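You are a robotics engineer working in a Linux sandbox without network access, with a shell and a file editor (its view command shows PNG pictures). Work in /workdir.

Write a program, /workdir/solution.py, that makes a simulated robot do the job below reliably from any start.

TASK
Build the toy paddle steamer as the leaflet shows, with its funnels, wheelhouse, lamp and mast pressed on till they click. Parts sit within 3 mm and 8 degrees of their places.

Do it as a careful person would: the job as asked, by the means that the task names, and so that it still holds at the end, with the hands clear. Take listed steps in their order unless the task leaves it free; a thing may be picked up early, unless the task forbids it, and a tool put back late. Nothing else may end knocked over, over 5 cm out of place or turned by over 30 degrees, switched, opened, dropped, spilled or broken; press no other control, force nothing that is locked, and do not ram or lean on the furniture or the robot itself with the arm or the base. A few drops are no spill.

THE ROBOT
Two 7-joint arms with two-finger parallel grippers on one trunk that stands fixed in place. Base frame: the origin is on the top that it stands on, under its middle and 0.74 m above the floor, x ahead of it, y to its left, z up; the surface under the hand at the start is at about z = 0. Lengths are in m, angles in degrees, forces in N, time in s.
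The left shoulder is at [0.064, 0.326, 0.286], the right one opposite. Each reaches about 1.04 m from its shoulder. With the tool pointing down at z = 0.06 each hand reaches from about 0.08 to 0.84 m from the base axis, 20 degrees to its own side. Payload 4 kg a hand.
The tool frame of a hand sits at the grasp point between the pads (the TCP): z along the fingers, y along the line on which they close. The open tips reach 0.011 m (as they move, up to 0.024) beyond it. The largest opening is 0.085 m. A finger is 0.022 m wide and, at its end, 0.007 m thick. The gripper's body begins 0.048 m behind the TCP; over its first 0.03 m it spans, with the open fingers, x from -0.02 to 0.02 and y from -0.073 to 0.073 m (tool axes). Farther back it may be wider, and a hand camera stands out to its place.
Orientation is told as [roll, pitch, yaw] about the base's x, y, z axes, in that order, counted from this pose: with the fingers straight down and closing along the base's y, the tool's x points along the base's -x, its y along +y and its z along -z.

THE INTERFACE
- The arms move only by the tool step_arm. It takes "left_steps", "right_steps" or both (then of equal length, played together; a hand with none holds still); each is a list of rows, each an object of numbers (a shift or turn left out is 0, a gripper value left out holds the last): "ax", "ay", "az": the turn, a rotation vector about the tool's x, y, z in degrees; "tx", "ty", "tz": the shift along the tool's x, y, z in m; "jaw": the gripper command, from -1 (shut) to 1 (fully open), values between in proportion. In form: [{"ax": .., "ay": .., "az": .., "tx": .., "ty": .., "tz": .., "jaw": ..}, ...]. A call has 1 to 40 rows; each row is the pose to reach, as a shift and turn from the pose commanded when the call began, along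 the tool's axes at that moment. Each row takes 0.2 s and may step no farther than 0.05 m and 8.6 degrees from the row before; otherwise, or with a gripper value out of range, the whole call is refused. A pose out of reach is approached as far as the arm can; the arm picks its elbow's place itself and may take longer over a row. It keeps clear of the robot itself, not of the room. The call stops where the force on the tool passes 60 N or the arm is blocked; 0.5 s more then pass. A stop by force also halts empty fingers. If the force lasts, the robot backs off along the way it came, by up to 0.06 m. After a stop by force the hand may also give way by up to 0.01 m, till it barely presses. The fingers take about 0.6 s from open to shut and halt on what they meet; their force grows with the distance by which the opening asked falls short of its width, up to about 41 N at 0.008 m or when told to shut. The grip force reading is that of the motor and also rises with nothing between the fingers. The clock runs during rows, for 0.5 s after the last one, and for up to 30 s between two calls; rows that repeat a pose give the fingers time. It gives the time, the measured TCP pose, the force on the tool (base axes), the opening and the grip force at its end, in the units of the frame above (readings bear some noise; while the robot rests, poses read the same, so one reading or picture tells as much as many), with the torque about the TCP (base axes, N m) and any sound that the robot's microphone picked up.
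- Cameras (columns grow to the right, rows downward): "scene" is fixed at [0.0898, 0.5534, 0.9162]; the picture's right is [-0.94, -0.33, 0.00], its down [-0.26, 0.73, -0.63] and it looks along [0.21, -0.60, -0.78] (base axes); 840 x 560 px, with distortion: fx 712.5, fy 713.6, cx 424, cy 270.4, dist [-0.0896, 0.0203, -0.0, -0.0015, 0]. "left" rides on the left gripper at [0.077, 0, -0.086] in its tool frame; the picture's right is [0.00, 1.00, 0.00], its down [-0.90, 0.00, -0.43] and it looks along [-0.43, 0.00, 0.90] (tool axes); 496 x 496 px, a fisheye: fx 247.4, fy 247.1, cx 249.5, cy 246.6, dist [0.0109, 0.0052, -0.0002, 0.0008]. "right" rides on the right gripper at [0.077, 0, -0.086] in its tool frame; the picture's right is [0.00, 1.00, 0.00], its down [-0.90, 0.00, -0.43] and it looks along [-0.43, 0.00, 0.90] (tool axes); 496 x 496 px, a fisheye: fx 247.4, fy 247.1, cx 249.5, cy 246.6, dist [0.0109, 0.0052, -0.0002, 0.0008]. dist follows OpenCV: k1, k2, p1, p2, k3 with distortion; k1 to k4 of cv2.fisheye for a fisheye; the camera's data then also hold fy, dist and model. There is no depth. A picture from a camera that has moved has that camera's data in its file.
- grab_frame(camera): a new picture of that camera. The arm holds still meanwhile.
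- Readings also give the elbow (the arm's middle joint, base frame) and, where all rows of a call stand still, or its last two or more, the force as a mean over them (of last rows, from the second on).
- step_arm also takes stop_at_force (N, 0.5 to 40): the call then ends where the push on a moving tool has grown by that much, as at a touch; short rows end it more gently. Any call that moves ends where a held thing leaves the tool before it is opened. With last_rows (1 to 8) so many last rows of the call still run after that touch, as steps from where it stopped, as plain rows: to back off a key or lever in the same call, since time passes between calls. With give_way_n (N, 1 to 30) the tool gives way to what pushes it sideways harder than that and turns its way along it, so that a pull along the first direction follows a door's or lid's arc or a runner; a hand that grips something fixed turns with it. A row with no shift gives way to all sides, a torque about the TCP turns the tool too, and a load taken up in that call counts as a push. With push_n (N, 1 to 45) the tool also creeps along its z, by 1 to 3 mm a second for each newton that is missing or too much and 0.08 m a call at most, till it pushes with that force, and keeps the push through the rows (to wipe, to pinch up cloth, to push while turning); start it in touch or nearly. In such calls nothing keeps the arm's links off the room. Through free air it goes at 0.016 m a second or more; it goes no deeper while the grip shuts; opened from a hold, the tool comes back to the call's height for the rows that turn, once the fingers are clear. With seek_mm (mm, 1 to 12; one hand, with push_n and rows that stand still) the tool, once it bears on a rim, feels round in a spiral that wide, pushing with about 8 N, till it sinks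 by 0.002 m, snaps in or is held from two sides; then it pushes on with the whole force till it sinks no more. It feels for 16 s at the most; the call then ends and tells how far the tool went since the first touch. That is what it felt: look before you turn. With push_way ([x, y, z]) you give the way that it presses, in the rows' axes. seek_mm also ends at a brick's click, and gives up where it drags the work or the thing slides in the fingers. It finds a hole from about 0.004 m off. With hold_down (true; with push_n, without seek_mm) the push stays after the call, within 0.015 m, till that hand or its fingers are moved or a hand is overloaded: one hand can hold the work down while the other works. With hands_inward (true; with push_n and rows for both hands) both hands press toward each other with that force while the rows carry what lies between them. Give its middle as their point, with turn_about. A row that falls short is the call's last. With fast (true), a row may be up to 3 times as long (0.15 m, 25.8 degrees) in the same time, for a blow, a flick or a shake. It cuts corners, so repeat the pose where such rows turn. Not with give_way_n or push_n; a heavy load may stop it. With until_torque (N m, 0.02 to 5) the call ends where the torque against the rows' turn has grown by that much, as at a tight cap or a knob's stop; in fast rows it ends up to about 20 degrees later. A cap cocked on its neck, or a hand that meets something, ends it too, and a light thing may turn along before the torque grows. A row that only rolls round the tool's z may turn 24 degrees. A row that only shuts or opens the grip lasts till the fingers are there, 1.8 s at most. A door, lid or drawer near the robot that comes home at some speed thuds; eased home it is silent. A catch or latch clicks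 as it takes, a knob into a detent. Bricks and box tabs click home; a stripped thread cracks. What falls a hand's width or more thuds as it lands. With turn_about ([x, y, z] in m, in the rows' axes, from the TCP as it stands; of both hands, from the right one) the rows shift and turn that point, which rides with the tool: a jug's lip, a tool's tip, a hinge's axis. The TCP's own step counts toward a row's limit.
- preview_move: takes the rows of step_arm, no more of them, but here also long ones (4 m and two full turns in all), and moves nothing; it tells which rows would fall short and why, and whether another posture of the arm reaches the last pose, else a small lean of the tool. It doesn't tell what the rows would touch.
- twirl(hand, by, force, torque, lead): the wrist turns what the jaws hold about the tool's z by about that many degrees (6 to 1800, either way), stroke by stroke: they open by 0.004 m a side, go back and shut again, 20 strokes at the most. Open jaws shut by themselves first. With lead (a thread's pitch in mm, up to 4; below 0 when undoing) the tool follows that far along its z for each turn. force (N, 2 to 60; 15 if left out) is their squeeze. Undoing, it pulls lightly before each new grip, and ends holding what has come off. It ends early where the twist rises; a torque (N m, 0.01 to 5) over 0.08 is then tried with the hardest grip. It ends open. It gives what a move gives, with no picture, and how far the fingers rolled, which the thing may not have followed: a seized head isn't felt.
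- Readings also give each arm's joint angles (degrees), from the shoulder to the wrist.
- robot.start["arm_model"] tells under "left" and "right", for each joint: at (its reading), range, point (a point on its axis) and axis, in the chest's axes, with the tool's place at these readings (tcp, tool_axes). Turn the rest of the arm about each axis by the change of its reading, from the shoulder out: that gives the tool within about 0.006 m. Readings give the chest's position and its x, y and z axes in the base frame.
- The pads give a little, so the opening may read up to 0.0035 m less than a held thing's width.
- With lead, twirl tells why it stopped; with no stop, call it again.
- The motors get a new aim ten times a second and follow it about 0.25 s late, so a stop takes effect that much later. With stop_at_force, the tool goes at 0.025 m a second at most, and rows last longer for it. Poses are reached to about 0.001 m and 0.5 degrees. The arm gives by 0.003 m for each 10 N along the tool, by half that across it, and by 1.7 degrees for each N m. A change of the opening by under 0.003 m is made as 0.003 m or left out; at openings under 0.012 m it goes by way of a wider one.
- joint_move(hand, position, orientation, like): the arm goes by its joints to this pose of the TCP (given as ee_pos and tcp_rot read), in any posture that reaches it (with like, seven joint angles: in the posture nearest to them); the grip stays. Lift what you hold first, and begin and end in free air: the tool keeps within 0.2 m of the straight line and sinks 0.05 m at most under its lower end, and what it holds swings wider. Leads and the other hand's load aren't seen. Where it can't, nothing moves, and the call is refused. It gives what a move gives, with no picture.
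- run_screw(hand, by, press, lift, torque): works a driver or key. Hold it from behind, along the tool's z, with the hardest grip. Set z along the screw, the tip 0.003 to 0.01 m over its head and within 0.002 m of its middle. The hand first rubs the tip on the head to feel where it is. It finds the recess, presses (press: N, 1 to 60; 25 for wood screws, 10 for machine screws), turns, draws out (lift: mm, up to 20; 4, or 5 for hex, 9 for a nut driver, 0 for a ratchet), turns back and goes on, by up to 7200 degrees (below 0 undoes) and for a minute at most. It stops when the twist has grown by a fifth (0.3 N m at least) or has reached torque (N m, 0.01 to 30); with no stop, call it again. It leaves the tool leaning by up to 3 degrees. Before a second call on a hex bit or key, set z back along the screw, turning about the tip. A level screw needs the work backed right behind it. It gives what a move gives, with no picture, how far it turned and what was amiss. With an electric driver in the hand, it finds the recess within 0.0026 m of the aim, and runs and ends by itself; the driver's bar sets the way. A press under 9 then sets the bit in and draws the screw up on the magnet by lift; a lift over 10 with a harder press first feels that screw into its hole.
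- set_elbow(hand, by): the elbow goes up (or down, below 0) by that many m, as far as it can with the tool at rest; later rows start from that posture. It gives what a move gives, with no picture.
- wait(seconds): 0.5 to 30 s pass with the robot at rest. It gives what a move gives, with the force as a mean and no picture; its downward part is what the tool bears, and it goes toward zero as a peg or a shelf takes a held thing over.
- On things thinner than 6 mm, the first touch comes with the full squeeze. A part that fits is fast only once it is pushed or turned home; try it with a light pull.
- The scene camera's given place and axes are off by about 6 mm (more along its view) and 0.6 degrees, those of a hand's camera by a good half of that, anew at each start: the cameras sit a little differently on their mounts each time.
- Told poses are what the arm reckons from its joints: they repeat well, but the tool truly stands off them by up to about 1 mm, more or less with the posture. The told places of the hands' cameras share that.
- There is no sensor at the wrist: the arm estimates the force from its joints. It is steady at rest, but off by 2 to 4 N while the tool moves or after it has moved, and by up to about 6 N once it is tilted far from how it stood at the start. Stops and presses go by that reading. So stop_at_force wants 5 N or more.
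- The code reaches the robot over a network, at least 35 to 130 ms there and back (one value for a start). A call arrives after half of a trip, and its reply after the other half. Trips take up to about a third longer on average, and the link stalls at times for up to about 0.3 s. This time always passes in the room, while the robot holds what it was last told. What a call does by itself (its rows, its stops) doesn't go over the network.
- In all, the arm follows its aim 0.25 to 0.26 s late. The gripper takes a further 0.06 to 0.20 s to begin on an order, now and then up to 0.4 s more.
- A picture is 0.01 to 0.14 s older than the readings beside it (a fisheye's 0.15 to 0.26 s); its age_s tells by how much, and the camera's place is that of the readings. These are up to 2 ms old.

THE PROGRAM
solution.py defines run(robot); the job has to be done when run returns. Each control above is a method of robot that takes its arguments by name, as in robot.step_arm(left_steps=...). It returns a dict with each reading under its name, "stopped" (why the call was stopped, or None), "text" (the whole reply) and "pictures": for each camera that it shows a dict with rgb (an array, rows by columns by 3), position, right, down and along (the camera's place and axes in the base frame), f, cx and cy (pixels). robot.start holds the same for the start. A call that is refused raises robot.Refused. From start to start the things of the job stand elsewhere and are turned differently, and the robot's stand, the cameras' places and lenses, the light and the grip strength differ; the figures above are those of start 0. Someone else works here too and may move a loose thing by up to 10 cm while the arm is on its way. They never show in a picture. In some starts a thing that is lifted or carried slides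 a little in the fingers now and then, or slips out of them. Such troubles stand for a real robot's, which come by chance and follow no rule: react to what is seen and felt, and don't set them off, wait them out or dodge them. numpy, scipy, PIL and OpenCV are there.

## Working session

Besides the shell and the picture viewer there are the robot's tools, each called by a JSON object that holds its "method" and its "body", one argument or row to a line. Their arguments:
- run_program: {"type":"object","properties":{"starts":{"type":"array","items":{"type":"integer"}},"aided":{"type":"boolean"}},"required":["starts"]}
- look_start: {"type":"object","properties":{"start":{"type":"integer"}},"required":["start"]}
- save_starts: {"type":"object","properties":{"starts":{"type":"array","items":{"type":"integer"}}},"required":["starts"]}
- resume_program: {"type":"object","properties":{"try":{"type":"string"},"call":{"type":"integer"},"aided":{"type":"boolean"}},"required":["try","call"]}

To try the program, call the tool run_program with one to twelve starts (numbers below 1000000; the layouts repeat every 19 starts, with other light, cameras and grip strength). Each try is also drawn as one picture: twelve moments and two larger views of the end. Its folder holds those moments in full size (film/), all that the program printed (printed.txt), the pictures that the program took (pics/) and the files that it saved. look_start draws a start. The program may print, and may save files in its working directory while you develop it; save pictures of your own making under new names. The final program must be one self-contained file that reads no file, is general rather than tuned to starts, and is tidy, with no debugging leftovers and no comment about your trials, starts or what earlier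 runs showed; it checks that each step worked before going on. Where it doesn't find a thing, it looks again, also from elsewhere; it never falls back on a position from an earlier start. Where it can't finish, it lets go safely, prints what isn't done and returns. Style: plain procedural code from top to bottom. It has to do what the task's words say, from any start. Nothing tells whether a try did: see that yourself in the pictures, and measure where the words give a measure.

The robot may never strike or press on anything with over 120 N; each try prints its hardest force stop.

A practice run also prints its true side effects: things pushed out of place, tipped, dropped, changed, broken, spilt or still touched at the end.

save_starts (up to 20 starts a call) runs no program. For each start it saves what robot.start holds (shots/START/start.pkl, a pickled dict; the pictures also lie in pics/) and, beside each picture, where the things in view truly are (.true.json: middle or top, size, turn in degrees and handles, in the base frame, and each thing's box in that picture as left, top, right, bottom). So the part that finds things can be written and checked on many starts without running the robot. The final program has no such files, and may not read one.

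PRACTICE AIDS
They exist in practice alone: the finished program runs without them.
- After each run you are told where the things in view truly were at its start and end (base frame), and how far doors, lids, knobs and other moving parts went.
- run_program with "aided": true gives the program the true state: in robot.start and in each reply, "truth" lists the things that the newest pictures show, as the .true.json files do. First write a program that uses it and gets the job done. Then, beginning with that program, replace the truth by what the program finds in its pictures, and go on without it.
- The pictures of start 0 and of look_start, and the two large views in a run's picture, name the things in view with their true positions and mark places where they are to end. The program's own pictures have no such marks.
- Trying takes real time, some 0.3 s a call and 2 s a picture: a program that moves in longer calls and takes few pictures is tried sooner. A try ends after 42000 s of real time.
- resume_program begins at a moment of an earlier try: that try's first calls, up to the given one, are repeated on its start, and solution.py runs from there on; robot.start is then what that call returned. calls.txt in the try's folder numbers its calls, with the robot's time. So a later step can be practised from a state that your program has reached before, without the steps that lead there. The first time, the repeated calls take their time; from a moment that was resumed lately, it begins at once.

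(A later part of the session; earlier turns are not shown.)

{"method": "resume_program", "body": {
  "try": "028_start139",
  "call": 241
}}

```text
start 139: the program ran to its end; ended at 531 s after 3 calls; force stops 0; side effects: bt band0 is still touched; picture: runs/035_start139/film.png
truly, at the start (base frame, m): paddle wheel axle middle [0.41, 0.234, 0.037], turned 89.0 degrees; main deck middle [0.405, -0.025, 0.025], turned -90.0 degrees; boat saloon middle [0.201, -0.053, 0.022], turned 65.0 degrees; upper deck middle [0.164, -0.311, 0.018], turned -86.0 degrees; funnel top middle [0.061, 0.239, 0.006], turned -137.0 degrees; funnel top middle [0.27, -0.375, 0.015], turned 138.0 degrees; wheelhouse roof middle [0.416, 0.335, 0.014], turned -152.0 degrees; lifeboat middle [0.205, -0.155, 0.016], turned -90.0 degrees; lifebuoy ring middle [0.264, 0.144, 0.014], turned -100.0 degrees; lifebuoy ring middle [0.27, -0.22, 0.014], turned -90.0 degrees; cargo barrel middle [0.448, -0.274, 0.019], turned -143.0 degrees; boat flag middle [0.376, -0.359, 0.019], turned 108.0 degrees; boat funnel middle [0.405, 0.18, 0.032], turned -90.0 degrees; boat funnel middle [0.362, -0.208, 0.021], turned -36.0 degrees; boat wheelhouse middle [0.287, 0.364, 0.015], turned 102.0 degrees; boat lamp middle [0.247, 0.234, 0.017], turned -132.0 degrees
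truly, at the end (base frame, m): paddle wheel axle middle [0.306, -0.004, 0.041], turned 90.0 degrees; main deck middle [0.306, -0.024, 0.065], turned -90.0 degrees; boat saloon middle [0.306, -0.004, 0.072], turned -90.0 degrees; upper deck middle [0.306, -0.005, 0.094], turned -90.0 degrees; funnel top middle [0.39, 0.473, 0.218], turned 1.0 degrees; funnel top middle [0.305, 0.018, 0.137], turned 158.0 degrees; wheelhouse roof middle [0.416, 0.335, 0.014], turned -152.0 degrees; lifeboat middle [0.205, -0.155, 0.016], turned -90.0 degrees; lifebuoy ring middle [0.264, 0.144, 0.014], turned -100.0 degrees; lifebuoy ring middle [0.27, -0.22, 0.014], turned -90.0 degrees; cargo barrel middle [0.448, -0.274, 0.019], turned -144.0 degrees; boat flag middle [0.376, -0.359, 0.019], turned 108.0 degrees; boat funnel middle [0.305, 0.017, 0.117], turned -123.0 degrees; boat funnel middle [0.305, -0.027, 0.117], turned -135.0 degrees; boat wheelhouse middle [0.287, 0.364, 0.015], turned 102.0 degrees; boat lamp middle [0.246, 0.232, 0.017], turned -126.0 degrees
True ['left_joint angles: [96.7, -23.1, 104.1, 110.1, 25.0, 66.0, -5.1]']
clock: 531.2
left_ee_pos: [0.3795, 0.4729, 0.2403]
left_tcp_rot: [-0.3, 0.0, -177.0]
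left_wrist_force: [0.0, 0.3, -0.1]
left_ft_torque: [-0.06, -0.11, 0.11]
left_gripper_width: 0.0248
left_grip_force: 34.4
left_joint angles: [96.7, -23.1, 104.1, 110.1, 25.0, 66.0, -5.1]
left_elbow: [0.0919, 0.487, 0.6751]
right_ee_pos: [0.2344, -0.633, 0.2406]
right_tcp_rot: [0.0, 0.1, 72.7]
right_wrist_force: [1.7, 0.3, 0.5]
right_ft_torque: [0.05, 0.27, 0.11]
right_gripper_width: 0.0304
right_grip_force: 0.0
right_joint angles: [-30.0, 10.7, 35.8, 109.5, -7.0, 61.8, -38.7]
right_elbow: [0.128, -0.377, 0.6989]
left joints allow a turn about the tool's z of: [230.0, -190.0]
chest position: [0.0001, 0.0001, 0.2857]
chest axes: [[1.0, -0.0001, 0.0], [0.0001, 1.0, 0.0], [0.0, 0.0, 1.0]]
```

```bash
cd /workdir && cat runs/035_start139/log.txt | cut -c1-400; grep -h "joint_move\|straighten" runs/02[12]*/log.txt | cut -c1-260 | awk '{print}' | tail -30
```

```text
    1 528s/32 l park 40 [247.1 351.7 239.8] F [1. 0. 1.] w24.8 el263
    2 531s/37 l park 14 [379.5 472.9 240.3] F [ 0.  0. -0.] w24.8 el134
    3 joint_move REFUSED it found no way there; nothing moved
    1 5s/4 l straighten 0 [540.1 339.8 260.1] F [-0.  1.  2.] w85.2 el7
    1 3s/3 l straighten 0 [540.1 340.3 260.3] F [-1. -1. -0.] w85.2 el6
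    1 6s/5 l straighten 0 [539.8 339.9 259.4] F [-1.  1.  0.] w85.2 el5
    206 445s/1442 l straighten 0 [379.7 473.2 240.1] F [-2.  0. -0.] w38.0 el3
    217 526s/1564 r straighten 0 [ 378.9 -472.4  239.7] F [-1. -0. -1.] w37.6 el7
    227 588s/1646 l straighten 0 [379.9 472.  241. ] F [-1.  2. -1.] w38.0 el6
    1 5s/4 l straighten 0 [539.5 339.8 259.6] F [-1.  1. -1.] w85.1 el7
    1 5s/4 l straighten 0 [539.7 340.  260.1] F [-2.  1.  0.] w85.1 el8
    1 6s/5 l straighten 0 [540.1 339.9 260.2] F [ 0. -0. -1.] w85.3 el5
    1 4s/3 l straighten 0 [540.1 340.2 260.4] F [-0. -1. -2.] w85.3 el9
    1 16s/13 l straighten 0 [539.7 340.3 259.6] F [-1.  1. -1.] w85.3 el10
    1 4s/3 l straighten 0 [539.6 339.6 260. ] F [-1. -0.  0.] w85.2 el7
    1 16s/12 l straighten 0 [539.7 340.2 260. ] F [-1.  1. -0.] w85.1 el7
    1 4s/3 l straighten 0 [540.3 339.9 260. ] F [ 0. -1.  0.] w85.2 el8
    1 16s/12 l straighten 0 [539.6 340.1 260.2] F [-1.  0. -1.] w85.2 el9
    1 16s/12 l straighten 0 [539.8 340.4 260.2] F [1. 0. 0.] w85.3 el11
    1 16s/12 l straighten 0 [540.  340.5 259.7] F [-0. -0.  0.] w85.1 el7
    2 19s/15 r straighten 0 [ 539.8 -340.5  259.8] F [ 0. -1.  1.] w85.1 el3
    1 5s/4 l straighten 0 [540.3 339.6 260.1] F [-0.  0. -1.] w85.2 el7
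    1 4s/3 l straighten 0 [539.8 340.  259.7] F [-1.  0.  1.] w85.3 el9
    1 3s/2 l straighten 0 [540.1 340.2 259.9] F [-0. -1.  2.] w85.1 el6
```

```bash
cd /workdir && cat src/10* src/20* src/30*
```

```text
from functools import lru_cache
from itertools import product
from operator import itemgetter

import cv2
import numpy as np
from numpy.linalg import inv as inverse
from scipy.spatial import ConvexHull
from scipy.spatial.transform import Rotation

MM = 0.001
X, Y, Z = np.eye(3)
HANDS = ("left", "right")
DOWN = np.diag([-1.0, 1.0, -1.0, 1.0])


# ---------------------------------------------------------------- poses (4 x 4 matrices)

def shift(*vector):
    pose = np.eye(4)
    pose[:3, 3] = np.ravel(vector)
    return pose


def turn(axis, degrees):
    pose = np.eye(4)
    pose[:3, :3] = cv2.Rodrigues(unit(axis) * np.radians(degrees))[0]
    return pose


def frame(x, y, z, origin):
    pose = np.eye(4)
    pose[:3] = np.column_stack([x, y, z, origin])
    return pose


def apply(pose, points):
    return points @ pose[:3, :3].T + pose[:3, 3]


def nudge(twist, pivot):
    """A shift (first three numbers) and a rotation vector (last three) about a pivot."""
    pose = np.eye(4)
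    pose[:3, :3] = cv2.Rodrigues(np.array(twist[3:], float))[0]
    pose[:3, 3] = pivot - pose[:3, :3] @ pivot + twist[:3]
    return pose


def rotation_between(a, b):
    return Rotation.from_matrix(b[:3, :3] @ a[:3, :3].T).as_rotvec()


def gap(a, b):
    """Distance and angle (degrees) between two poses."""
    cosine = (np.sum(a[:3, :3] * b[:3, :3]) - 1) / 2
    return length(a[:3, 3] - b[:3, 3]), np.degrees(np.arccos(np.clip(cosine, -1, 1)))


def blend(a, b, share):
    return nudge(share * np.r_[b[:3, 3] - a[:3, 3], rotation_between(a, b)], a[:3, 3]) @ a


def length(vectors):
    return np.sqrt(np.sum(np.square(vectors), axis=-1))


def unit(vectors):
    vectors = np.asarray(vectors, float)
    return vectors / (length(vectors)[..., None] + 1e-12)


def angle(a, b):
    return np.degrees(np.arccos(np.clip(unit(a) @ unit(b), -1, 1)))


def heading(vector):
    return np.degrees(np.arctan2(vector[1], vector[0]))


def wrap(degrees, period=360):
    return (degrees + period / 2) % period - period / 2


# ---------------------------------------------------------------- shapes (in mm)

def along_edges(starts, ends, spacing):
    """Points spread over line segments, with the segment and the length that each stands for."""
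    sizes = length(ends - starts)
    counts = np.maximum(1, np.round(sizes / spacing)).astype(int)
    which = np.repeat(np.arange(len(counts)), counts)
    share = np.concatenate([(np.arange(n) + 0.5) / n for n in counts])
    return starts[which] + (ends - starts)[which] * share[:, None], which, (sizes / counts)[which]


def solid(corners, paint):
    """A convex piece: its corners, its faces and the edges between them."""
    corners = np.array(corners, float) * MM
    hull = ConvexHull(corners)
    normals = hull.equations[:, :3]
    edges = [[*corners[np.delete(hull.simplices[i], k)], normals[i], normals[j]]
             for i, neighbours in enumerate(hull.neighbors) for k, j in enumerate(neighbours)
             if j > i and normals[i] @ normals[j] < 0.99999]
    middle = (corners.max(0) + corners.min(0)) / 2
    return {"corners": corners[hull.vertices], "edges": np.array(edges), "paint": paint,
            "planes": np.unique(hull.equations.round(6), axis=0),
            "triangles": corners[hull.simplices], "normals": normals,
            "middle": middle, "radius": length(corners - middle).max()}


def mark(outline, normal, paint):
    """The outline of a hole or a printed patch on a face."""
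    outline = np.array(outline, float) * MM
    edges = []
    for a, b in zip(outline, np.roll(outline, -1, 0)):
        edges.append([a, b, normal, unit(outline.mean(0) - (a + b) / 2)])
    return {"edges": np.array(edges), "paint": paint, "outline": outline, "normal": np.array(normal)}


def circle(diameter, z, x=0.0, sides=28):
    around = np.linspace(0, 2 * np.pi, sides, endpoint=False)
    radius = diameter / 2 * (1 + 3.3 / sides ** 2)
    return np.column_stack([x + radius * np.cos(around), radius * np.sin(around), np.full(sides, z)])


def turned(profile, paint, x=0.0, y=0.0):
    """A round piece from (diameter, height) pairs."""
    sides = 28 if max(d for d, _ in profile) > 12 else 16
    return solid(np.vstack([circle(d, z, x, sides) for d, z in profile]) + y * Y, paint)


def slab(outline, low, high, paint):
    return solid([(x, y, z) for x, y in outline for z in (low, high)], paint)


def mirrored(half):
    return [(x, side * y) for x, y in half for side in (1, -1)]


def rounded(back, front, half_width, radius):
    arc = np.radians(np.linspace(0, 90, 5))
    return mirrored([(end + way * radius * (np.cos(a) - 1), half_width + radius * (np.sin(a) - 1))
                     for end, way in ((back, -1), (front, 1)) for a in arc])


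def bore(diameter, height, paint, x=0.0):
    return [mark(circle(diameter, 0, x), -Z, paint), mark(circle(diameter, height, x), Z, paint)]


def skin_of(piece, spacing):
    """Points spread evenly over a piece's faces, with their normals."""
    a, b, c = piece["triangles"].transpose(1, 0, 2)
    areas = np.cumsum(length(np.cross(b - a, c - a)) / 2)
    steps = np.arange(0.5, areas[-1] / spacing ** 2)
    which = np.searchsorted(areas, steps * spacing ** 2)
    u, v = np.sqrt(steps[:, None] * 0.7548777 % 1), steps[:, None] * 0.5698403 % 1
    return a[which] + u * (b - a)[which] + u * v * (c - b)[which], piece["normals"][which]


def model(solids, marks, spacing, edges_from=-np.inf, bulk=()):
    """Edge samples to see a part by, and surface samples to avoid it by. Bulk is only avoided."""
    pieces = solids + marks
    edges = np.concatenate([piece["edges"] for piece in pieces])
    owner = np.concatenate([np.full(len(piece["edges"]), i) for i, piece in enumerate(pieces)])
    samples = along_edges(edges[:, 0], edges[:, 1], spacing * MM)
    points, which, sizes = (column[samples[0][:, 2] > edges_from * MM] for column in samples)
    edges, owner = edges[which], owner[which]
    sharp = np.sum(edges[:, 2] * edges[:, 3], 1) < 0.6
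    corners = np.vstack([piece["corners"] for piece in [*solids, *bulk]])
    middle = (corners.max(0) + corners.min(0)) / 2
    skins = [skin_of(piece, 2 * spacing * MM) for piece in solids]
    skin, normals = (np.vstack(column) for column in zip(*skins))
    return {"solids": solids, "points": points, "sizes": sizes, "printed": owner >= len(solids), "sharp": sharp,
            "tangents": unit(edges[:, 1] - edges[:, 0]), "face_a": edges[:, 2], "face_b": edges[:, 3],
            "paint": solids[0]["paint"],
            "skin": skin, "normals": normals, "cloud": np.vstack([corners, skin, points[sharp][::2]]),
            "skin paints": np.repeat([piece["paint"] for piece in solids], [len(s) for s, _ in skins]),
            "corners": corners, "middle": middle, "radius": length(corners - middle).max()}


# ---------------------------------------------------------------- the kit
# Each part's frame has its origin under its socket, z up and x toward the bow.

POST, WHEEL_FACE = 22, 60.1
HULL_TOP, DECK, SALOON, UPPER = 40.3, 10.0, 26.0, 8.0
BOARD, BOARD_PEGS = (150, 360, 9), ((100, -260), (100, -315))
HULL_LINE = [(-117.1, 8), (-115, 19.7), (-108.8, 29), (-100, 33.8), (-80, 36.7), (-50, 37.2), (-4.8, 37.6),
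             (4.8, 37.6), (40, 37.3), (70, 36.5), (95, 34.4), (120, 28.3), (140, 19.1), (154.1, 9.6), (160.2, 2)]


def hull_shape():
    layers = ((HULL_TOP, 1, 1), (8.6, 0.92, 0.934), (0, 0.85, 0.76))
    solids = [solid([(x if abs(x) < 10 else x * long, y * wide, z) for z, long, wide in layers
                     for x, y in mirrored(HULL_LINE) if x * side > 0], "red") for side in (-1, 1)]
    solids.append(slab(mirrored([(-5, 36), (5, 36)]), 8, 31, "red"))
    solids += [peg(9.7, HULL_TOP, 100, "red", x) for x in (-POST, POST)]
    return model(solids, [], 2.5, edges_from=HULL_TOP - 1)


def axle_shape():
    def drum(diameter, ends, paint, sides):
        return solid(np.vstack([circle(diameter, y, 0, sides) for y in ends])[:, [0, 2, 1]], paint)
    wheels = [drum(51, (41.8 * side, WHEEL_FACE * side), "yellow", 28) for side in (1, -1)]
    rims = [dict(wheel, edges=wheel["edges"][np.ptp(wheel["edges"][:, :2, 1], axis=1) < MM]) for wheel in wheels]
    return model(rims + [drum(4, (-42, 42), "steel", 12)], [], 2,
                 bulk=[drum(55.5, (y - 3, y + 3), "yellow", 40) for y in (-55, -47, 47, 55)])


def post_holes(height, paint):
    return bore(11.1, height, paint, -POST) + bore(11.1, height, paint, POST)


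def peg(diameter, low, high, paint, x=0.0, y=0.0):
    return turned([(diameter, low), (diameter, high - 3), (diameter - 2, high)], paint, x, y)


def deck_shape():
    stern = [(x, y) for x, y in rounded(-110.3, 0, 29, 12) if x < -50]
    plate = slab(stern + mirrored([(90, 29), (125.4, 21), (149, 6)]), 0, DECK, "tan")
    pegs = [peg(9.7, DECK, 32, "tan", -92), peg(7.8, DECK, 20, "tan", 98), peg(7.8, DECK, 22, "tan", 131)]
    return model([plate] + pegs, post_holes(DECK, "tan"), 2)


def saloon_shape():
    return model([slab(rounded(-60, 60, 23, 8), 0, SALOON, "white")], post_holes(SALOON, "white"), 2)


def upper_deck_shape():
    return model([slab(rounded(-76, 76, 27, 12), 0, UPPER, "blue"), peg(8, UPPER, 17, "blue", -56),
                  slab(mirrored([(50.3, 5.7), (61.7, 5.7)]), UPPER, 15, "blue")],
                 post_holes(UPPER, "blue"), 1.5)


def funnel_shape():
    return model([turned([(24, 0), (24, 36)], "yellow"), turned([(15, 36), (15, 42.5), (13.3, 44.7)], "yellow")],
                 bore(11, 36, "yellow")[:1], 1.5)


def ring_shape(profile, hole, paint):
    return model([turned(profile, paint)], bore(hole, profile[-1][1], paint), 1.2)


def wheelhouse_shape():
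    socket = mark([(-6.4, -6.4, 0), (6.4, -6.4, 0), (6.4, 6.4, 0), (-6.4, 6.4, 0)], -Z, "white")
    pane = ((-1, 13), (1, 13), (1, 22), (-1, 22))
    windows = [mark([(15 * side, 11 * u, z) for u, z in pane], side * X, "white") for side in (1, -1)]
    windows += [mark([(9 * u, 17 * side, z) for u, z in pane], side * Y, "white") for side in (1, -1)]
    return model([slab(rounded(-15, 15, 17, 4), 0, 26, "glazed"), peg(8, 26, 44, "glazed")],
                 [socket] + windows, 1.3)


def lifeboat_shape():
    thwarts = [mark([(x, side * y, 13) for x, y in ((-7, 8.8), (7, 8.8), (7, 13.2), (-7, 13.2))], Z, "orange")
               for side in (1, -1)]
    return model([slab(mirrored([(-11, 11), (11, 11), (-1.3, 24.8), (1.3, 24.8)]), 0, 13, "orange")],
                 bore(9, 13, "orange") + thwarts, 1.2)


def lamp_shape():
    return model([turned([(16, 0), (16, 13.5), (14.6, 16), (9, 19.5)], "green")], bore(9, 20, "green")[:1], 1)


def mast_shape():
    return model([turned([(16, 0), (16, 19.7), (10, 23.5)], "white"), turned([(10, 23), (10, 59.5)], "white"),
                  peg(6.3, 59.5, 82, "white")], bore(9, 20, "white")[:1], 1.5)


def flag_shape():
    pennant = solid([(x, y, z) for x, z in ((-6, 1.3), (-6, 18.7), (-32, 10)) for y in (-0.9, 0.9)], "green")
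    return model([turned([(13.8, 0), (13.8, 20)], "green"), pennant], bore(7.2, 20, "green"), 1)


@lru_cache(maxsize=None)
def shape_of(kind):
    buoy = [(23, 0), (26.6, 1.3), (27.8, 3.2), (27.8, 5.8), (26.6, 7.7), (23, 9)]
    rings = {"funnel top": ([(25.8, 0), (25.8, 12)], 16, "black"),
             "roof": ([(40, 0), (40, 9)], 9, "red"),
             "orange ring": (buoy, 12, "orange"), "white ring": (buoy, 12, "white"),
             "barrel": ([(17.2, 0), (20.7, 7.5), (20.7, 12.5), (17.2, 20)], 9, "brown")}
    if kind in rings:
        return ring_shape(*rings[kind])
    if kind == "board":
        return model([slab(mirrored([(-BOARD[0], BOARD[1]), BOARD[:2]]), 0, BOARD[2], "grey")], [], 4,
                     bulk=[peg(8, 14, 21, "tan", x, y) for x, y in BOARD_PEGS])
    if kind == "arm base":
        return model([turned([(94, 0), (94, 340)], "white")], [], 6)
    if kind == "trunk":
        return model([turned([(104, 0), (104, 90)], "grey"), slab(rounded(-150, 70, 50, 20), 85, 125, "black"),
                      turned([(40, 125), (40, 600)], "black")], [], 6)
    if kind == "leaflet":
        return model([solid([(x, y, z) for x, z in ((0, 0), (142, 270), (178, 0)) for y in (-209, 209)],
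                            "paper")], [], 8)
    return {"hull": hull_shape, "axle": axle_shape, "main deck": deck_shape, "saloon": saloon_shape,
            "upper deck": upper_deck_shape, "funnel": funnel_shape, "wheelhouse": wheelhouse_shape,
            "lifeboat": lifeboat_shape, "lamp": lamp_shape, "mast": mast_shape, "flag": flag_shape}[kind]()


DECKS = ("main deck", "upper deck")
FLAT = DECKS + ("saloon", "lifeboat")
ROUND = ("funnel", "funnel top", "roof", "lamp", "orange ring", "white ring", "barrel", "mast")
REVERSIBLE = ("funnel top", "roof", "orange ring", "white ring", "barrel")
TWO_ENDED = ("axle", "saloon", "lifeboat", "board")


@lru_cache(maxsize=None)
def symmetries(kind):
    """The moves, in its own frame, that leave a part looking the same."""
    spins = [turn(Z, a) for a in range(0, 360, 15 if kind in ROUND else 180 if kind in TWO_ENDED else 360)]
    if kind == "axle":
        return [spin @ turn(Y, a) for spin in spins for a in range(0, 360, 15)]
    flip = shift(2 * shape_of(kind)["middle"]) @ turn(X, 180)
    return spins + [spin @ flip for spin in spins if kind in REVERSIBLE]


def nearest_twin(kind, pose, like):
    """Of the poses in which a part looks as it does in this one, that which is turned least from another."""
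    pose = min((pose @ same for same in symmetries(kind)), key=lambda twin: gap(twin, like)[1])
    if kind in ROUND + ("axle",):
        axis = Y if kind == "axle" else Z
        pose = pose @ turn(axis, np.degrees(rotation_between(pose, like) @ pose[:3, :3] @ axis))
    return pose
```

```bash
cd /workdir && cat src/50* src/55* src/58*
```

```text
# ---------------------------------------------------------------- the hands' cameras

def tool_pose(reading, hand):
    pose = shift(reading[hand + "_ee_pos"])
    pose[:3, :3] = Rotation.from_euler("xyz", reading[hand + "_tcp_rot"], degrees=True).as_matrix()
    return pose @ DOWN


def pose_of(cell, hand):
    return tool_pose(cell["reading"], hand)


def view_of(picture, hand, reading):
    """A hand's picture, with where its camera and both hands were."""
    return {"hand": hand, "rgb": cv2.GaussianBlur(np.asarray(picture["rgb"], np.float32), (0, 0), 0.6),
            "told": frame(picture["right"], picture["down"], picture["along"], picture["position"]),
            "focus": np.array([picture["f"], picture["fy"]]), "centre": np.array([picture["cx"], picture["cy"]]),
            "bend": np.r_[np.array(picture["dist"])[::-1], 1], "maps": {},
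            "hands": {h: (tool_pose(reading, h), reading[h + "_gripper_width"]) for h in HANDS}}


def camera_of(cell, view):
    return view["told"] @ cell["mounts"][view["hand"]]


def project(view, camera, points):
    local = (points - camera[:3, 3]) @ camera[:3, :3]
    aside = length(local[..., :2]) + 1e-12
    off_axis = np.arctan2(aside, local[..., 2])
    scale = off_axis * np.polyval(view["bend"], off_axis ** 2) / aside
    return local[..., :2] * scale[..., None] * view["focus"] + view["centre"]


def sample(image, pixels, method=cv2.INTER_LINEAR):
    grid = np.asarray(pixels, np.float32).reshape(len(pixels), -1, 2)
    return cv2.remap(image, grid, None, method).reshape(pixels.shape[:-1] + image.shape[2:])


def behind_planes(planes, points, eye):
    """Which points a convex piece hides from the eye."""
    near, far = points @ planes[:, :3].T + planes[:, 3], planes[:, :3] @ eye + planes[:, 3]
    cut = near / (near - far + 1e-15)
    return np.where(near > far, cut, 0).max(1).clip(0) < np.where(near <= far, cut, 1).min(1).clip(None, 1)


def grazing(rays, line, radius):
    """Which rays from an eye pass through a ball at the end of a line from it."""
    return np.flatnonzero(line @ line - (rays @ line).clip(0) ** 2 < radius ** 2)


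def behind_thing(thing, points, eye, margin):
    back = inverse(thing["pose"])
    points, eye = apply(back, points), apply(back, eye)
    rays = unit(points - eye)
    hidden = np.zeros(len(points), bool)
    for piece in shape_of(thing["kind"])["solids"]:
        close = grazing(rays, piece["middle"] - eye, piece["radius"] + 2 * MM + margin)
        if len(close):
            hidden[close] |= behind_planes(piece["planes"] - [0, 0, 0, margin], points[close], eye)
    return hidden


def behind_hand(pose, opening, points, eye, own):
    """Which points a hand hides. From its own camera, only the fingers and the palm are in the way."""
    low, high = (corners.T[:, :13 if own else None, None] for corners in hand_boxes(opening))
    points, eye = (apply(inverse(pose), np.atleast_2d(given)).T[:, None] for given in (points, eye))
    first, second = ((bound - points) / (eye - points + 1e-15) for bound in (low - 0.7 * MM, high + 0.7 * MM))
    enter, leave = np.minimum(first, second).max(0), np.maximum(first, second).min(0)
    return (enter.clip(0) < leave.clip(None, 1)).any(0)


def centre_of(thing):
    return apply(thing["pose"], shape_of(thing["kind"])["middle"])


def in_sight(view, camera, points, things):
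    """Which points lie in the picture, hidden neither by the hands nor by the things."""
    pixels, eye = project(view, camera, points) - view["centre"], camera[:3, 3]
    seen, rays = (length(pixels) < 252) & (abs(pixels).max(1) < 240), unit(points - eye)
    for hand, (pose, opening) in view["hands"].items():
        if len(grazing(rays, apply(pose, -0.17 * Z) - eye, 0.21)):
            seen[seen] = ~behind_hand(pose, opening, points[seen], eye, hand == view["hand"])
    for thing in things:
        margin = thing.get("halo", -0.3 * MM)
        close = grazing(rays, centre_of(thing) - eye, shape_of(thing["kind"])["radius"] + margin)
        if len(close):
            seen[close] &= ~behind_thing(thing, points[close], eye, margin)
    return seen


def facing_edges(shape, eye):
    """The edge samples that would show from an eye (in the part's frame) if nothing hid them."""
    rays = unit(eye - shape["points"])
    a, b = np.sum(rays * shape["face_a"], 1), np.sum(rays * shape["face_b"], 1)
    crease = shape["sharp"] & (np.minimum(a, b) > 0.2)
    return np.flatnonzero(np.where(shape["printed"], a > 0.25, (a * b < 0) | crease))


def draw_edges(view, camera, shape, pose, chosen):
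    """Edge samples in a picture: points, pixels, outward normals, and the pixels of edge each stands for."""
    points = apply(pose, shape["points"][chosen])
    outward = shape["face_b"][chosen] + shape["face_a"][chosen] * ~shape["printed"][chosen, None]
    steps = np.array([0 * outward, shape["tangents"][chosen], outward]) @ pose[:3, :3].T
    pixels, along, out = project(view, camera, points + 1e-4 * steps)
    normals = unit((along - pixels)[:, ::-1] * [1, -1])
    normals *= np.where(np.sum(normals * (out - pixels), 1) < 0, -1, 1)[:, None]
    return points, pixels, normals, np.minimum(length(along - pixels) * 1e4 * shape["sizes"][chosen], 4)


# ---------------------------------------------------------------- fitting shapes to edges

TONES = np.array([[0.4, 0.4, 0.4], [1.0, -1.0, 0.0], [0.6, 0.6, -1.2]], np.float32)


def find_edges(view, pixels, normals, reach):
    """How far along each normal the likeliest edge lies (pixels), and how clear it is (0 to 1)."""
    steps = np.arange(-reach - 1, reach + 1.01, 0.25)
    line = sample(view["rgb"], pixels[:, None] + normals[:, None] * steps[:, None], cv2.INTER_CUBIC)
    slope, steps = length((line[:, 8:] - line[:, :-8]) @ TONES.T), steps[5:-5]
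    peaks = slope[:, 1:-1] * (slope[:, 1:-1] >= np.maximum(slope[:, 2:], slope[:, :-2]))
    best = np.argmax(np.sqrt(peaks) * np.exp(-(steps / reach) ** 2), 1)
    return steps[best], np.clip((peaks[np.arange(len(best)), best] - 7) / 25, 0, 1)


def freedom(things, pose, shifts, turns):
    """How far things may move together in a fit: mm along and degrees about the axes of a pose."""
    return {"things": things, "frame": pose,
            "spread": np.r_[np.ones(3) * shifts * MM, np.ones(3) * np.radians(turns)]}


def motion(pose, twist):
    return pose @ nudge(twist, np.zeros(3)) @ inverse(pose)


def among(thing, things):
    return any(thing is other for other in things)


def fit(cell, views, freedoms, reaches=(5, 3, 2, 2), calibrate=False):
    """Move things (and, a little, the cameras) till their edges lie on those in the pictures."""
    things = list({id(thing): thing for free in freedoms for thing in free["things"]}.values())
    blockers = things + [other for other in cell["things"] if not among(other, things)]
    first = len(freedoms)
    freedoms = freedoms + [freedom([], camera_of(cell, view), cell["slack"], cell["slack"] / 8) for view in views]
    freedoms += [freedom([], np.eye(4), 4 * calibrate, 0.5 * calibrate) for _ in HANDS]
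    spreads = np.array([free["spread"] for free in freedoms])
    state = np.zeros(spreads.shape)
    began = [thing["pose"] for thing in things]
    movers = [[i for i in range(first) if among(thing, freedoms[i]["things"])] for thing in things]
    for reach in reaches:
        slopes, misses, weights = [np.zeros((1, state.size))], [[0]], [[0]]
        for thing in things:
            thing["shown"] = thing["matched"] = 0
        for k, view in enumerate(views):
            own = [first + k, first + len(views) + HANDS.index(view["hand"])]
            camera = view["camera"] = camera_of(cell, view) @ nudge((state * spreads)[own].sum(0), np.zeros(3))
            for thing, moved_by in zip(things, movers):
                shape = shape_of(thing["kind"])
                chosen = facing_edges(shape, apply(inverse(thing["pose"]), camera[:3, 3]))
                chosen = chosen[in_sight(view, camera, apply(thing["pose"], shape["points"][chosen]), blockers)]
                if len(chosen) < 4:
                    continue
                points, pixels, normals, sizes = draw_edges(view, camera, shape, thing["pose"], chosen)
                miss, clear = find_edges(view, pixels, normals, reach)
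                pull = np.sum((project(view, camera, points + 1e-4 * np.eye(3)[:, None]) - pixels) * normals, 2).T
                slope = np.zeros((len(chosen), *state.shape))
                for i in moved_by + own:
                    pose, sign = (camera, -1e4) if i in own else (freedoms[i]["frame"], 1e4)
                    twists = np.hstack([pull @ pose[:3, :3], np.cross(points - pose[:3, 3], pull) @ pose[:3, :3]])
                    slope[:, i] = sign * twists * spreads[i]
                slopes.append(slope.reshape(len(chosen), -1))
                misses.append(miss + slopes[-1] @ state.ravel())
                weights.append(clear * sizes / (1 + clear @ sizes / 150))
                thing["shown"] += sizes.sum()
                thing["matched"] += sizes @ (clear * (abs(miss) < 1))
        slopes, misses, weights = np.vstack(slopes), np.concatenate(misses), np.concatenate(weights)
        for scale in (0.6, 0.35, 0.25):
            robust = weights / (1 + ((misses - slopes @ state.ravel()) / (scale * reach)) ** 2) * (2 / reach) ** 2
            doubt = np.linalg.inv(slopes.T * robust @ slopes + np.eye(state.size))
            state = (doubt @ (slopes.T @ (robust * misses))).reshape(state.shape)
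        for thing, pose, moved_by in zip(things, began, movers):
            for i in reversed(moved_by):
                pose = motion(freedoms[i]["frame"], state[i] * spreads[i]) @ pose
            thing["pose"] = pose
    for hand, twist in zip(HANDS, (state * spreads)[-2:]):
        cell["mounts"][hand] = cell["mounts"][hand] @ nudge(twist, np.zeros(3))


# ---------------------------------------------------------------- the table as a map

MAP_CORNER, MAP_STEP, MAP_SIZE = np.array([-0.2, -0.7]), 2 * MM, (560, 700)
WORKSPACE = np.array([[0.0, -0.5], [0.72, 0.5]])
WITHIN_REACH = np.array([[-0.14, -0.54], [0.84, 0.54]])


def cloud_of(things):
    clouds = [np.zeros((0, 3))]
    for thing in things:
        shape = shape_of(thing["kind"])
        clouds.append(apply(thing["pose"], shape["cloud"]))
        if "halo" in thing:
            clouds.append(apply(thing["pose"], shape["skin"] + 2 * thing["halo"] * shape["normals"]))
    return np.vstack(clouds)


def map_cells(points):
    cells = ((points[..., :2] - MAP_CORNER) / MAP_STEP).astype(int).clip(0, np.subtract(MAP_SIZE, 1))
    return cells[..., 0], cells[..., 1]


def height_map(things, margin):
    """How high anything rises within a margin of each spot."""
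    heights, cloud = np.zeros(MAP_SIZE, np.float32), cloud_of(things)
    np.maximum.at(heights, map_cells(cloud), cloud[:, 2])
    heights = cv2.morphologyEx(heights, cv2.MORPH_CLOSE, np.ones((5, 5)))
    return cv2.dilate(heights, cv2.getStructuringElement(cv2.MORPH_ELLIPSE, (2 * round(margin / MAP_STEP) + 1,) * 2))


def floor_under(cell, points, margin=0.0):
    """The height of the board or the table under each point, or that of the cell's relief if it has one."""
    if not cell["board"]:
        return np.zeros(points.shape[:-1])
    inside = abs(apply(inverse(cell["board"]["pose"]), points)[..., :2]) < np.multiply(BOARD[:2], MM) + margin
    heights = BOARD[2] * MM * (inside[..., 0] & inside[..., 1])
    return np.maximum(heights, cell["relief"][map_cells(points)]) if "relief" in cell else heights


def rest(cell, kind, pose):
    """A part let straight down, or lifted, till it just touches what is under it."""
    points = apply(pose, shape_of(kind)["cloud"])
    return shift(np.max(floor_under(cell, points) - points[:, 2]) * Z) @ pose


def settle(cell, kind, pose):
    """Where a part comes to rest from a pose, tipping over an edge if it has to."""
    shape = shape_of(kind)
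    body = np.vstack([shape["corners"], shape["skin"][::1 + len(shape["skin"]) // 400]])
    centre = apply(pose, shape["skin"].mean(0))
    tips = np.radians([size * turn(Z, a)[:3, 0] for size in (12, 5, 1.5) for a in range(0, 360, 30)] + [0 * Z])
    turns = Rotation.from_rotvec(-tips).as_matrix()
    for _ in range(12):
        points = (apply(pose, body) - centre) @ turns + centre
        lifts = (floor_under(cell, points) - points[..., 2]).max(1)
        best = np.argmin(lifts + 0.5 * MM * length(tips))
        pose, centre = nudge(np.r_[lifts[best] * Z, tips[best]], centre) @ pose, centre + lifts[best] * Z
        if not tips[best].any():
            break
    return pose
```

```bash
cd /workdir && cat src/60*
```

```text
# ---------------------------------------------------------------- finding things

# Hue, its tolerance, and the ranges of saturation and of brightness (the grey board is 1).
PAINTS = {"red": (2, 8, 0.33, 2, 0.4, 9), "orange": (21, 6, 0.45, 2, 0.6, 9), "brown": (22, 8, 0.3, 2, 0, 1.2),
          "tan": (36, 3, 0.4, 0.7, 0.6, 9), "yellow": (47, 5, 0.55, 2, 0.5, 9), "green": (125, 35, 0.25, 2, 0.2, 9),
          "blue": (220, 12, 0.33, 2, 0.4, 9), "grey": (0, 180, 0, 0.08, 0.7, 1.3),
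          "pale": (0, 180, 0, 0.3, 0.55, 9), "dark": (0, 180, 0, 0.35, 0, 0.9)}
ROUGHLY = {"white": "pale", "glazed": "pale", "black": "dark"}
TABLE_BRIGHTNESS = 1.7
SCORE = itemgetter("score")


def within(values, low, high, softness):
    return np.clip(np.minimum(values - low, high - values) / softness + 1, 0, 1)


def paint_map(cell, view, paint):
    """How much each pixel looks like a paint, from 0 to 1. Black and white go by what lies behind them."""
    hue, tint, bright = cv2.split(cv2.cvtColor(view["rgb"] / cell["greys"][view["hand"]], cv2.COLOR_RGB2HSV))
    if paint == "glazed":
        return np.maximum(likeness(cell, view, "white"), cv2.dilate(likeness(cell, view, "blue"), None))
    if paint in PAINTS:
        middle, tolerance, *ranges = PAINTS[paint]
        return (within(wrap(hue - middle), -tolerance, tolerance, 3) * within(tint, *ranges[:2], 0.1)
                * within(bright, *ranges[2:], 0.2))
    pixels = project(view, camera_of(cell, view), apply(cell["board"]["pose"], shape_of("board")["points"]))
    on_board = cv2.fillConvexPoly(np.zeros_like(bright), cv2.convexHull(pixels.round().astype(np.int32)), 1)
    ratio = 100 * bright / cv2.blur(TABLE_BRIGHTNESS - (TABLE_BRIGHTNESS - 1) * cv2.erode(on_board, None), (3, 3))
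    plain = np.where((tint < 0.25) & (ratio > 50), ratio, 100).clip(60, 140).astype(np.uint8)
    near, wide = cv2.medianBlur(plain, 61), cv2.medianBlur(plain, 241).astype(np.float32)
    if paint == "black":
        return within(tint * bright, 0, 0.12, 0.08) * within(ratio / near, 0, 0.6, 0.25) * within(tint, 0, 0.3, 0.15)
    contrast = ratio / np.minimum(near, 1.15 * wide)
    return np.where(on_board > 0, within(tint, 0, 0.15, 0.05) * within(contrast, 1.2, 9, 0.12),
                    within(tint, 0, 0.07 + 0.05 * within(contrast, 0, 0.8, 0.1), 0.04) * within(bright, 1, 9, 0.2))


def likeness(cell, view, paint):
    """The paint map, of which each picture keeps the last."""
    if paint not in view["maps"]:
        view["maps"] = {paint: paint_map(cell, view, paint).astype(np.float32)}
    return view["maps"][paint]


@lru_cache(maxsize=None)
def attitudes(kind):
    """The ways a part can lie: the attitude, the yaw after which it repeats, and how unusual it is."""
    period = 1 if kind in ROUND else 180 if kind in TWO_ENDED else 360
    overturned = {"main deck": 0.15, "upper deck": 0.08, "funnel": 0.08, "lifeboat": 0.08}
    on_back = {"funnel": 0, "wheelhouse": 0, "lamp": 0, "barrel": 0, "funnel top": 0.08, "lifeboat": 0.08, "mast": 0.15}
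    on_side = {"saloon": 0.08, "wheelhouse": 0.08, "flag": 0.08}
    ways = ((np.eye(4), period, {kind: 0}), (turn(X, 180), period, overturned), (turn(X, 90), 360, on_side),
            (turn(Y, -90), 180 if kind in REVERSIBLE else 360, on_back))
    return [(attitude, repeat, handicaps[kind]) for attitude, repeat, handicaps in ways if kind in handicaps]


def grid_step(kind):
    return max(2.5 * MM, shape_of(kind)["radius"] / 20)


@lru_cache(maxsize=None)
def templates(kind):
    """For each attitude: the heights that show, its handicap, and a pose and a footprint for each yaw."""
    shape, step, found = shape_of(kind), grid_step(kind), []
    half = int(shape["radius"] / step) + 4
    for attitude, period, handicap in attitudes(kind):
        skin = apply(attitude, shape["skin"])
        size = np.ptp(skin, axis=0)
        heights = [np.average(skin[:, 2] - skin[:, 2].min(), weights=apply(attitude, shape["normals"])[:, 2].clip(0))]
        if size[2] > 1.2 * size.min():
            heights = size[2] * np.array([0.2, 0.5, 0.8])
        poses = [turn(Z, yaw) @ attitude @ shift(-shape["middle"])
                 for yaw in np.arange(0, period, round(80 * step / shape["radius"]))]
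        footprints = []
        for pose in poses:
            inside = np.zeros((2 * half + 1, 2 * half + 1), np.float32)
            for piece in shape["solids"]:
                if piece["paint"] == shape["paint"]:
                    corners = apply(pose, piece["corners"])[:, 1::-1] / step
                    corners -= 0.4 * unit(corners - corners.mean(0))
                    cv2.fillConvexPoly(inside, cv2.convexHull(((corners + half) * 16).astype(np.int32)), 1, 8, 4)
            rim = cv2.dilate(inside, np.ones((7, 7))) - cv2.dilate(inside, np.ones((3, 3)))
            footprints.append(inside / inside.sum() - 0.7 * rim / rim.sum())
        found.append((heights, handicap, poses, footprints))
    return found


def guesses(cell, views, kind, area):
    """The poses in an area at which a part's footprint matches its paint best."""
    xs, ys = (np.arange(low, high, grid_step(kind)) for low, high in area.T)
    ground = np.stack(np.meshgrid(xs, ys, [0.0], indexing="ij"), -1)[:, :, 0]
    ground[..., 2] = floor_under(cell, ground)
    coarse, sights = ground[1::3, 1::3] + 12 * MM * Z, []
    for view in views:
        camera = camera_of(cell, view)
        seen = in_sight(view, camera, coarse.reshape(-1, 3), cell["things"]).reshape(coarse.shape[:2])
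        weight = cv2.resize(seen * (0.3 / length(coarse - camera[:3, 3])) ** 2, (len(ys), len(xs)))
        sights.append((view, camera, weight, likeness(cell, view, shape_of(kind)["paint"])))
    total = sum(weight for _, _, weight, _ in sights) + 0.3
    found, near = [], max(4, int(0.6 * shape_of(kind)["radius"] / grid_step(kind)))
    for heights, handicap, poses, footprints in templates(kind):
        plan = sum(weight * sample(image, project(view, camera, ground + height * Z))
                   for view, camera, weight, image in sights for height in heights) / total / len(heights)
        scores = np.array([cv2.filter2D(plan.astype(np.float32), -1, footprint, borderType=cv2.BORDER_CONSTANT)
                           for footprint in footprints])
        best = scores.max()
        for _ in range((2 if handicap else 5) * cell["effort"]):
            if scores.max() < max(0.08, 0.45 * best / cell["effort"]):
                break
            _, i, j = np.unravel_index(scores.argmax(), scores.shape)
            patch = np.s_[max(i - near, 0):i + near + 1, max(j - near, 0):j + near + 1]
            local, here = scores[(slice(None), *patch)].reshape(len(scores), -1), []
            for k in np.argsort(-local.max(1)):
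                if local[k].max() > 0.65 * local.max() and all(gap(poses[k], other)[1] > 25 for other in here):
                    spot = ground[patch].reshape(-1, 3)[local[k].argmax()]
                    here.append(shift(spot) @ poses[k])
            found += here[:20 if local.max() > 0.8 * best else 6]
            scores[(slice(None), *patch)] = 0
    return found


def evidence(cell, views, thing, paint, keenness, inner_cost=0.3):
    """How well a thing's edges show, how much of a paint lies in and round it, and how much of it is in sight."""
    shape, blockers = shape_of(thing["kind"]), [thing] + [t for t in cell["things"] if t is not thing]
    sums, exposed = np.array([0, 0, 0, 8.0]), 0
    for view in views:
        camera = view["camera"]
        eye = apply(inverse(thing["pose"]), camera[:3, 3])
        chosen = facing_edges(shape, eye)
        facing = np.sum(shape["normals"] * unit(eye - shape["skin"]), 1) * (shape["skin paints"] == shape["paint"])
        faces = np.flatnonzero(facing > 0.25)[::1 + len(facing) // 500]
        spots = apply(thing["pose"], np.vstack([shape["points"][chosen], shape["skin"][faces]]))
        edges_seen, faces_seen = np.split(in_sight(view, camera, spots, blockers), [len(chosen)])
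        if edges_seen.sum() < 4 or not faces_seen.any():
            continue
        exposed = max(exposed, faces_seen.mean())
        points, pixels, normals, sizes = draw_edges(view, camera, shape, thing["pose"], chosen[edges_seen])
        inner = behind_thing(thing, 2 * points - camera[:3, 3], camera[:3, 3], -0.3 * MM)
        miss, clear = find_edges(view, pixels, normals, 2)
        image, outline = likeness(cell, view, paint), sizes * ~inner
        inside = np.average(sample(image, project(view, camera, spots[len(chosen):][faces_seen])),
                            weights=facing[faces][faces_seen])
        sums += [sizes @ (np.minimum(keenness * clear, 1) * np.exp(-(miss / 0.9) ** 2) - inner_cost * inner),
                 outline.sum() * inside, outline @ sample(image, pixels + 2.5 * normals), outline.sum()]
    return *sums[:3] / sums[3], exposed


def presence(cell, views, thing):
    """How well the pictures bear out a thing where it is expected: about 0 for not at all, 1 for entirely."""
    paint = shape_of(thing["kind"])["paint"]
    edges, inside, _, exposed = evidence(cell, views, thing, ROUGHLY.get(paint, paint), 2.5)
    return edges * min(inside / 0.3, exposed / 0.15, 1)


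def intrusion(cell, thing):
    """The share of a thing's surface, or of the layer just under it, that lies inside other things."""
    shape = shape_of(thing["kind"])
    layers = np.array([shape["skin"], shape["skin"] - 3 * MM * shape["normals"]])
    skin = apply(thing["pose"], layers[:, ::1 + len(shape["skin"]) // 150])
    inside = np.zeros(skin.shape[:2], bool)
    for other in cell["things"]:
        reach = shape["radius"] + shape_of(other["kind"])["radius"]
        if other is not thing and length(centre_of(other) - centre_of(thing)) < reach:
            points = apply(inverse(other["pose"]), skin)
            for planes in (piece["planes"] for piece in shape_of(other["kind"])["solids"]):
                inside |= (points @ planes[:, :3].T + planes[:, 3]).max(2) < other.get("halo", 0) - 2 * MM
    return inside.mean(1).max()


def resemblance(cell, views, thing):
    """Like presence, but stricter, since it has to tell a part from all else on the table."""
    edges, inside, outside, exposed = evidence(cell, views, thing, shape_of(thing["kind"])["paint"], 1)
    return ((0.7 * edges + 0.5 * (min(inside, 0.75) - outside)) * min(inside / 0.35, exposed / 0.3, 1)
            * within(intrusion(cell, thing), 0, 0.12, 0.3))


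def lean_of(thing):
    """By how many degrees a part is off lying flat."""
    upward = abs(thing["pose"][2, :3])
    if thing["kind"] in ROUND + ("axle",):
        along = upward[1 if thing["kind"] == "axle" else 2]
        upward = [along, np.sqrt(abs(1 - along ** 2))]
    return np.degrees(np.arccos(min(max(upward), 1)))


def resting_freedom(cell, thing, slack):
    """A part that lies flat can only slide and spin; one that is propped on something can tip too."""
    corners = apply(thing["pose"], shape_of(thing["kind"])["corners"])
    flat = lean_of(thing) < 1.6 and abs(floor_under(cell, centre_of(thing)) - corners[:, 2].min()) < MM
    pivot = shift(centre_of(thing))
    return freedom([thing], pivot, (slack, slack, 0.02 if flat else 2), (0.01, 0.01, 12) if flat else (8, 8, 12))


def best_views(cell, views, thing, count=3):
    shape = shape_of(thing["kind"])
    points = apply(thing["pose"], shape["skin"][::len(shape["skin"]) // 20])
    others = [other for other in cell["things"] if other is not thing]
    cameras = [camera_of(cell, view) for view in views]
    worth = np.array([np.mean(in_sight(view, camera, points, others) / length(points - camera[:3, 3]))
                      for view, camera in zip(views, cameras)])
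    return [views[i] for i in np.argsort(-worth)[:count] if worth[i] > 0.4 * worth.max()]


def try_pose(cell, views, kind, pose):
    """Fit a part from a pose at which it may rest, and score the outcome."""
    thing = {"kind": kind, "pose": pose}
    thing["views"] = best_views(cell, views, thing)
    reaches = (10, 6, 4) if shape_of(kind)["radius"] > 0.05 else (5, 3)
    fit(cell, thing["views"], [resting_freedom(cell, thing, 4)], reaches)
    resting = rest(cell, kind, thing["pose"])
    if lean_of(thing) < 4 and gap(resting, thing["pose"])[0] < 4 * MM:
        thing["pose"] = resting
    fit(cell, thing["views"], [resting_freedom(cell, thing, 2)], (2.5, 2))
    thing["score"] = resemblance(cell, thing["views"], thing)
    return thing


@lru_cache(maxsize=None)
def upsides(kind):
    """The directions, in a part's frame, that can point up when it lies still, and how unusual each is."""
    ways = [(*(attitude @ same)[2, :3], odd) for attitude, _, odd in attitudes(kind) for same in symmetries(kind)]
    return np.array(ways)[:, :3], np.array(ways)[:, 3]


def oddness(cell, thing):
    """How much it speaks against a pose that the part lies in an unusual way, leans, floats or has sunk in."""
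    ups, odd = upsides(thing["kind"])
    askew = np.degrees(np.arccos((ups @ thing["pose"][2, :3]).clip(-1, 1)))
    afloat = gap(rest(cell, thing["kind"], thing["pose"]), thing["pose"])[0]
    return np.min(odd + 0.003 * (askew - 35).clip(0)) + 0.003 * lean_of(thing) + 25 * max(0, afloat - 1.5 * MM)


def variant(cell, thing, dice):
    """Another pose to try: the first guess jogged, or on uneven ground the fitted pose tipped or on another side."""
    kind, shape, luck = thing["kind"], shape_of(thing["kind"]), dice.random()
    twist = dice.normal(size=6) * [4 * MM, 4 * MM, 0, 0.14, 0.14, 0.16]
    outline = 1.25 * apply(thing["pose"], shape["cloud"]) - 0.25 * centre_of(thing)
    if luck < 0.5 or np.ptp(floor_under(cell, outline)) < MM:
        guess = nudge(twist * [1, 1, 0, 0, 0, 1], apply(thing["guess"], shape["middle"])) @ thing["guess"]
        return settle(cell, kind, guess), guess
    if luck < 0.75:
        return rest(cell, kind, nudge(twist, centre_of(thing)) @ thing["pose"]), thing["guess"]
    quarters = Rotation.create_group("O").as_rotvec()[dice.integers(24)]
    return rest(cell, kind, thing["pose"] @ nudge(np.r_[0 * Z, quarters], shape["solids"][0]["middle"])), thing["guess"]


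def search(cell, views, kind, area=WORKSPACE):
    """The likeliest place of a part that is not among the known things, with its score."""
    cell = dict(cell, things=[{"halo": MM, **thing} for thing in cell["things"]])
    rivals, dice = [], np.random.default_rng(0)

    def attempt(pose, guess):
        thing = dict(try_pose(cell, views, kind, pose), guess=guess)
        thing["score"] -= oddness(cell, thing)
        alike = [other for other in rivals if length(centre_of(other) - centre_of(thing)) < 10 * MM
                 and gap(nearest_twin(kind, other["pose"], thing["pose"]), thing["pose"])[1] < 20]
        rivals[:] = sorted([other for other in rivals if not among(other, alike)] + [max(alike + [thing], key=SCORE)],
                           key=SCORE, reverse=True)

    on_pegs = [cell["board"]["pose"] @ shift(x * MM, y * MM, 0) for x, y in BOARD_PEGS if kind == "mast"]
    for guess in guesses(cell, views, kind, area) + on_pegs:
        attempt(settle(cell, kind, guess), guess)
    for count in range(200):
        if not rivals or rivals[0]["score"] < 0.2 or count > max(30, 700 * (1.02 - rivals[0]["score"])):
            break
        close = [thing for thing in rivals[:16] if thing["score"] > 0.55 * rivals[0]["score"]]
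        attempt(*variant(cell, close[int(dice.random() ** 2 * len(close))], dice))
    return rivals[0] if rivals else {"kind": kind, "score": 0}


def look_alikes(kind, pose):
    """A pose, and those that are half a turn from it about an axis of the part's main piece."""
    middle = shape_of(kind)["solids"][0]["middle"]
    return [pose @ nudge(np.r_[0 * Z, np.pi * axis], middle) for axis in (0 * Z, Z, X, Y)]


def right_way_round(cell, views, thing):
    """A deck's outline doesn't tell which way round it is. Turn its pose if its pegs show better another way."""
    if thing["kind"] in DECKS:
        poses, paint = look_alikes(thing["kind"], thing["pose"]), shape_of(thing["kind"])["paint"]
        scores = [evidence(cell, views, dict(thing, pose=pose), paint, 2.5, 0.13)[0] for pose in poses]
        if max(scores) > scores[0] + 0.015:
            thing["pose"] = poses[np.argmax(scores)]


def cover_paints(cell, views, things, spreads):
    """Try moves of some things together, ever smaller ones, for that by which they cover most of their paints."""
    dice, pivot, sights = np.random.default_rng(cell["effort"]), centre_of(things[0]), []
    for thing, view in product(things, views):
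        shape, camera = shape_of(thing["kind"]), camera_of(cell, view)
        skin, normals = apply(thing["pose"], shape["skin"]), shape["normals"] @ thing["pose"][:3, :3].T
        bare = np.flatnonzero(shape["skin paints"] == shape["paint"])[::len(skin) // 160]
        for other in things:
            bare = bare if other is thing else bare[~behind_thing(other, skin[bare], camera[:3, 3], MM)]
        if len(bare):
            sights.append((view, camera, likeness(cell, view, shape["paint"]) - 0.4, skin[bare], normals[bare]))
    moves = [np.eye(4)] * 100
    for share in np.geomspace(1, 0.015, 14):
        moves += [nudge(share * dice.normal(size=6) * spreads, apply(move, pivot)) @ move for move in moves * 15]
        transposed, covered = np.transpose(moves, (0, 2, 1))[..., :3], np.zeros(len(moves))
        for view, camera, image, skin, normals in sights:
            points = skin @ transposed[:, :3] + transposed[:, 3:]
            facing = np.sum(normals @ transposed[:, :3] * unit(camera[:3, 3] - points), 2).clip(0)
            covered += np.sum(facing * sample(image, project(view, camera, points)), 1)
        moves = [moves[i] for i in np.argsort(-covered)[:20]]
    return moves[0]


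def search_propped(cell, views, kind):
    """A big part that has fallen can lean on other things at any angle. Tumble it about wherever its paint shows."""
    middle, found = shape_of(kind)["middle"], [{"kind": kind, "score": 0}]
    spots = {tuple(np.round(apply(guess, middle)[:2] / 0.06) * 0.06) for guess in guesses(cell, views, kind, WORKSPACE)}
    for spot, height in product(sorted(spots), (0.025, 0.05, 0.08, 0.11)):
        thing = {"kind": kind, "pose": shift(*spot, height) @ shift(-middle)}
        tumble = cover_paints(cell, best_views(cell, views, thing, 8), [thing], np.repeat((0.03, 2), 3))
        found += [try_pose(cell, views, kind, pose) for pose in look_alikes(kind, tumble @ thing["pose"])]
    return max(found, key=SCORE)


def balance_colours(cell, views):
    """Take each camera's grey from the dull middle tones under it, which are mostly the board's."""
    for hand in HANDS:
        colours = np.vstack([view["rgb"][80:290:3, 80:420:3].reshape(-1, 3) for view in views if view["hand"] == hand])
        grey = np.median(colours[colours.min(1) > 0.65 * colours.max(1)], 0)
        for _ in range(3):
            ratios = colours / grey
            grey = np.median(colours[(ratios.min(1) > 0.9 * ratios.max(1)) & (abs(ratios[:, 1] - 1) < 0.35)], 0)
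        cell["greys"][hand] = grey


def find_board(cell, views):
    bare = dict(cell, board=None)
    guess = rest(bare, "board", guesses(bare, views, "board", WORKSPACE)[0])
    guess = guess @ turn(Z, 180 * (guess[0, 0] < 0))
    tries = [{"kind": "board", "pose": shift(x, y, 0) @ guess @ turn(Z, yaw)}
             for x, y, yaw in product((-0.015, 0, 0.015), (-0.02, 0, 0.02), (-1, 1))]
    for board in tries:
        fit(bare, views, [freedom([board], board["pose"], (15, 15, 0), (0, 0, 4))], (10, 7, 4, 2, 2))
    return max(tries, key=lambda board: board["matched"])


def find_leaflet(cell, views):
    """The leaflet is the stretch of paper white that leans back behind the board's far side."""
    foot = cell["board"]["pose"] @ shift((BOARD[0] + 35) * MM, 0, 0)
    ys, shares = np.meshgrid(np.arange(-0.5, 0.5, 2 * MM), np.linspace(0.03, 0.4, 25))
    face = apply(foot, np.stack([0.142 * shares, ys, 0.27 * shares], -1))
    votes = 0
    for view in views:
        camera = camera_of(cell, view)
        seen = in_sight(view, camera, face.reshape(-1, 3), cell["things"]).reshape(ys.shape)
        votes += (seen * (sample(likeness(cell, view, "white"), project(view, camera, face)) - 0.4)).sum(0)
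    leaflet = {"kind": "leaflet", "pose": foot @ shift(0, ys[0, np.convolve(votes, np.ones(209), "same").argmax()], 0)}
    fit(cell, views, [freedom([leaflet], leaflet["pose"], (3, 3, 0), (0, 0, 0.3))], (4, 3, 2))
    return dict(leaflet, halo=5 * MM)
```

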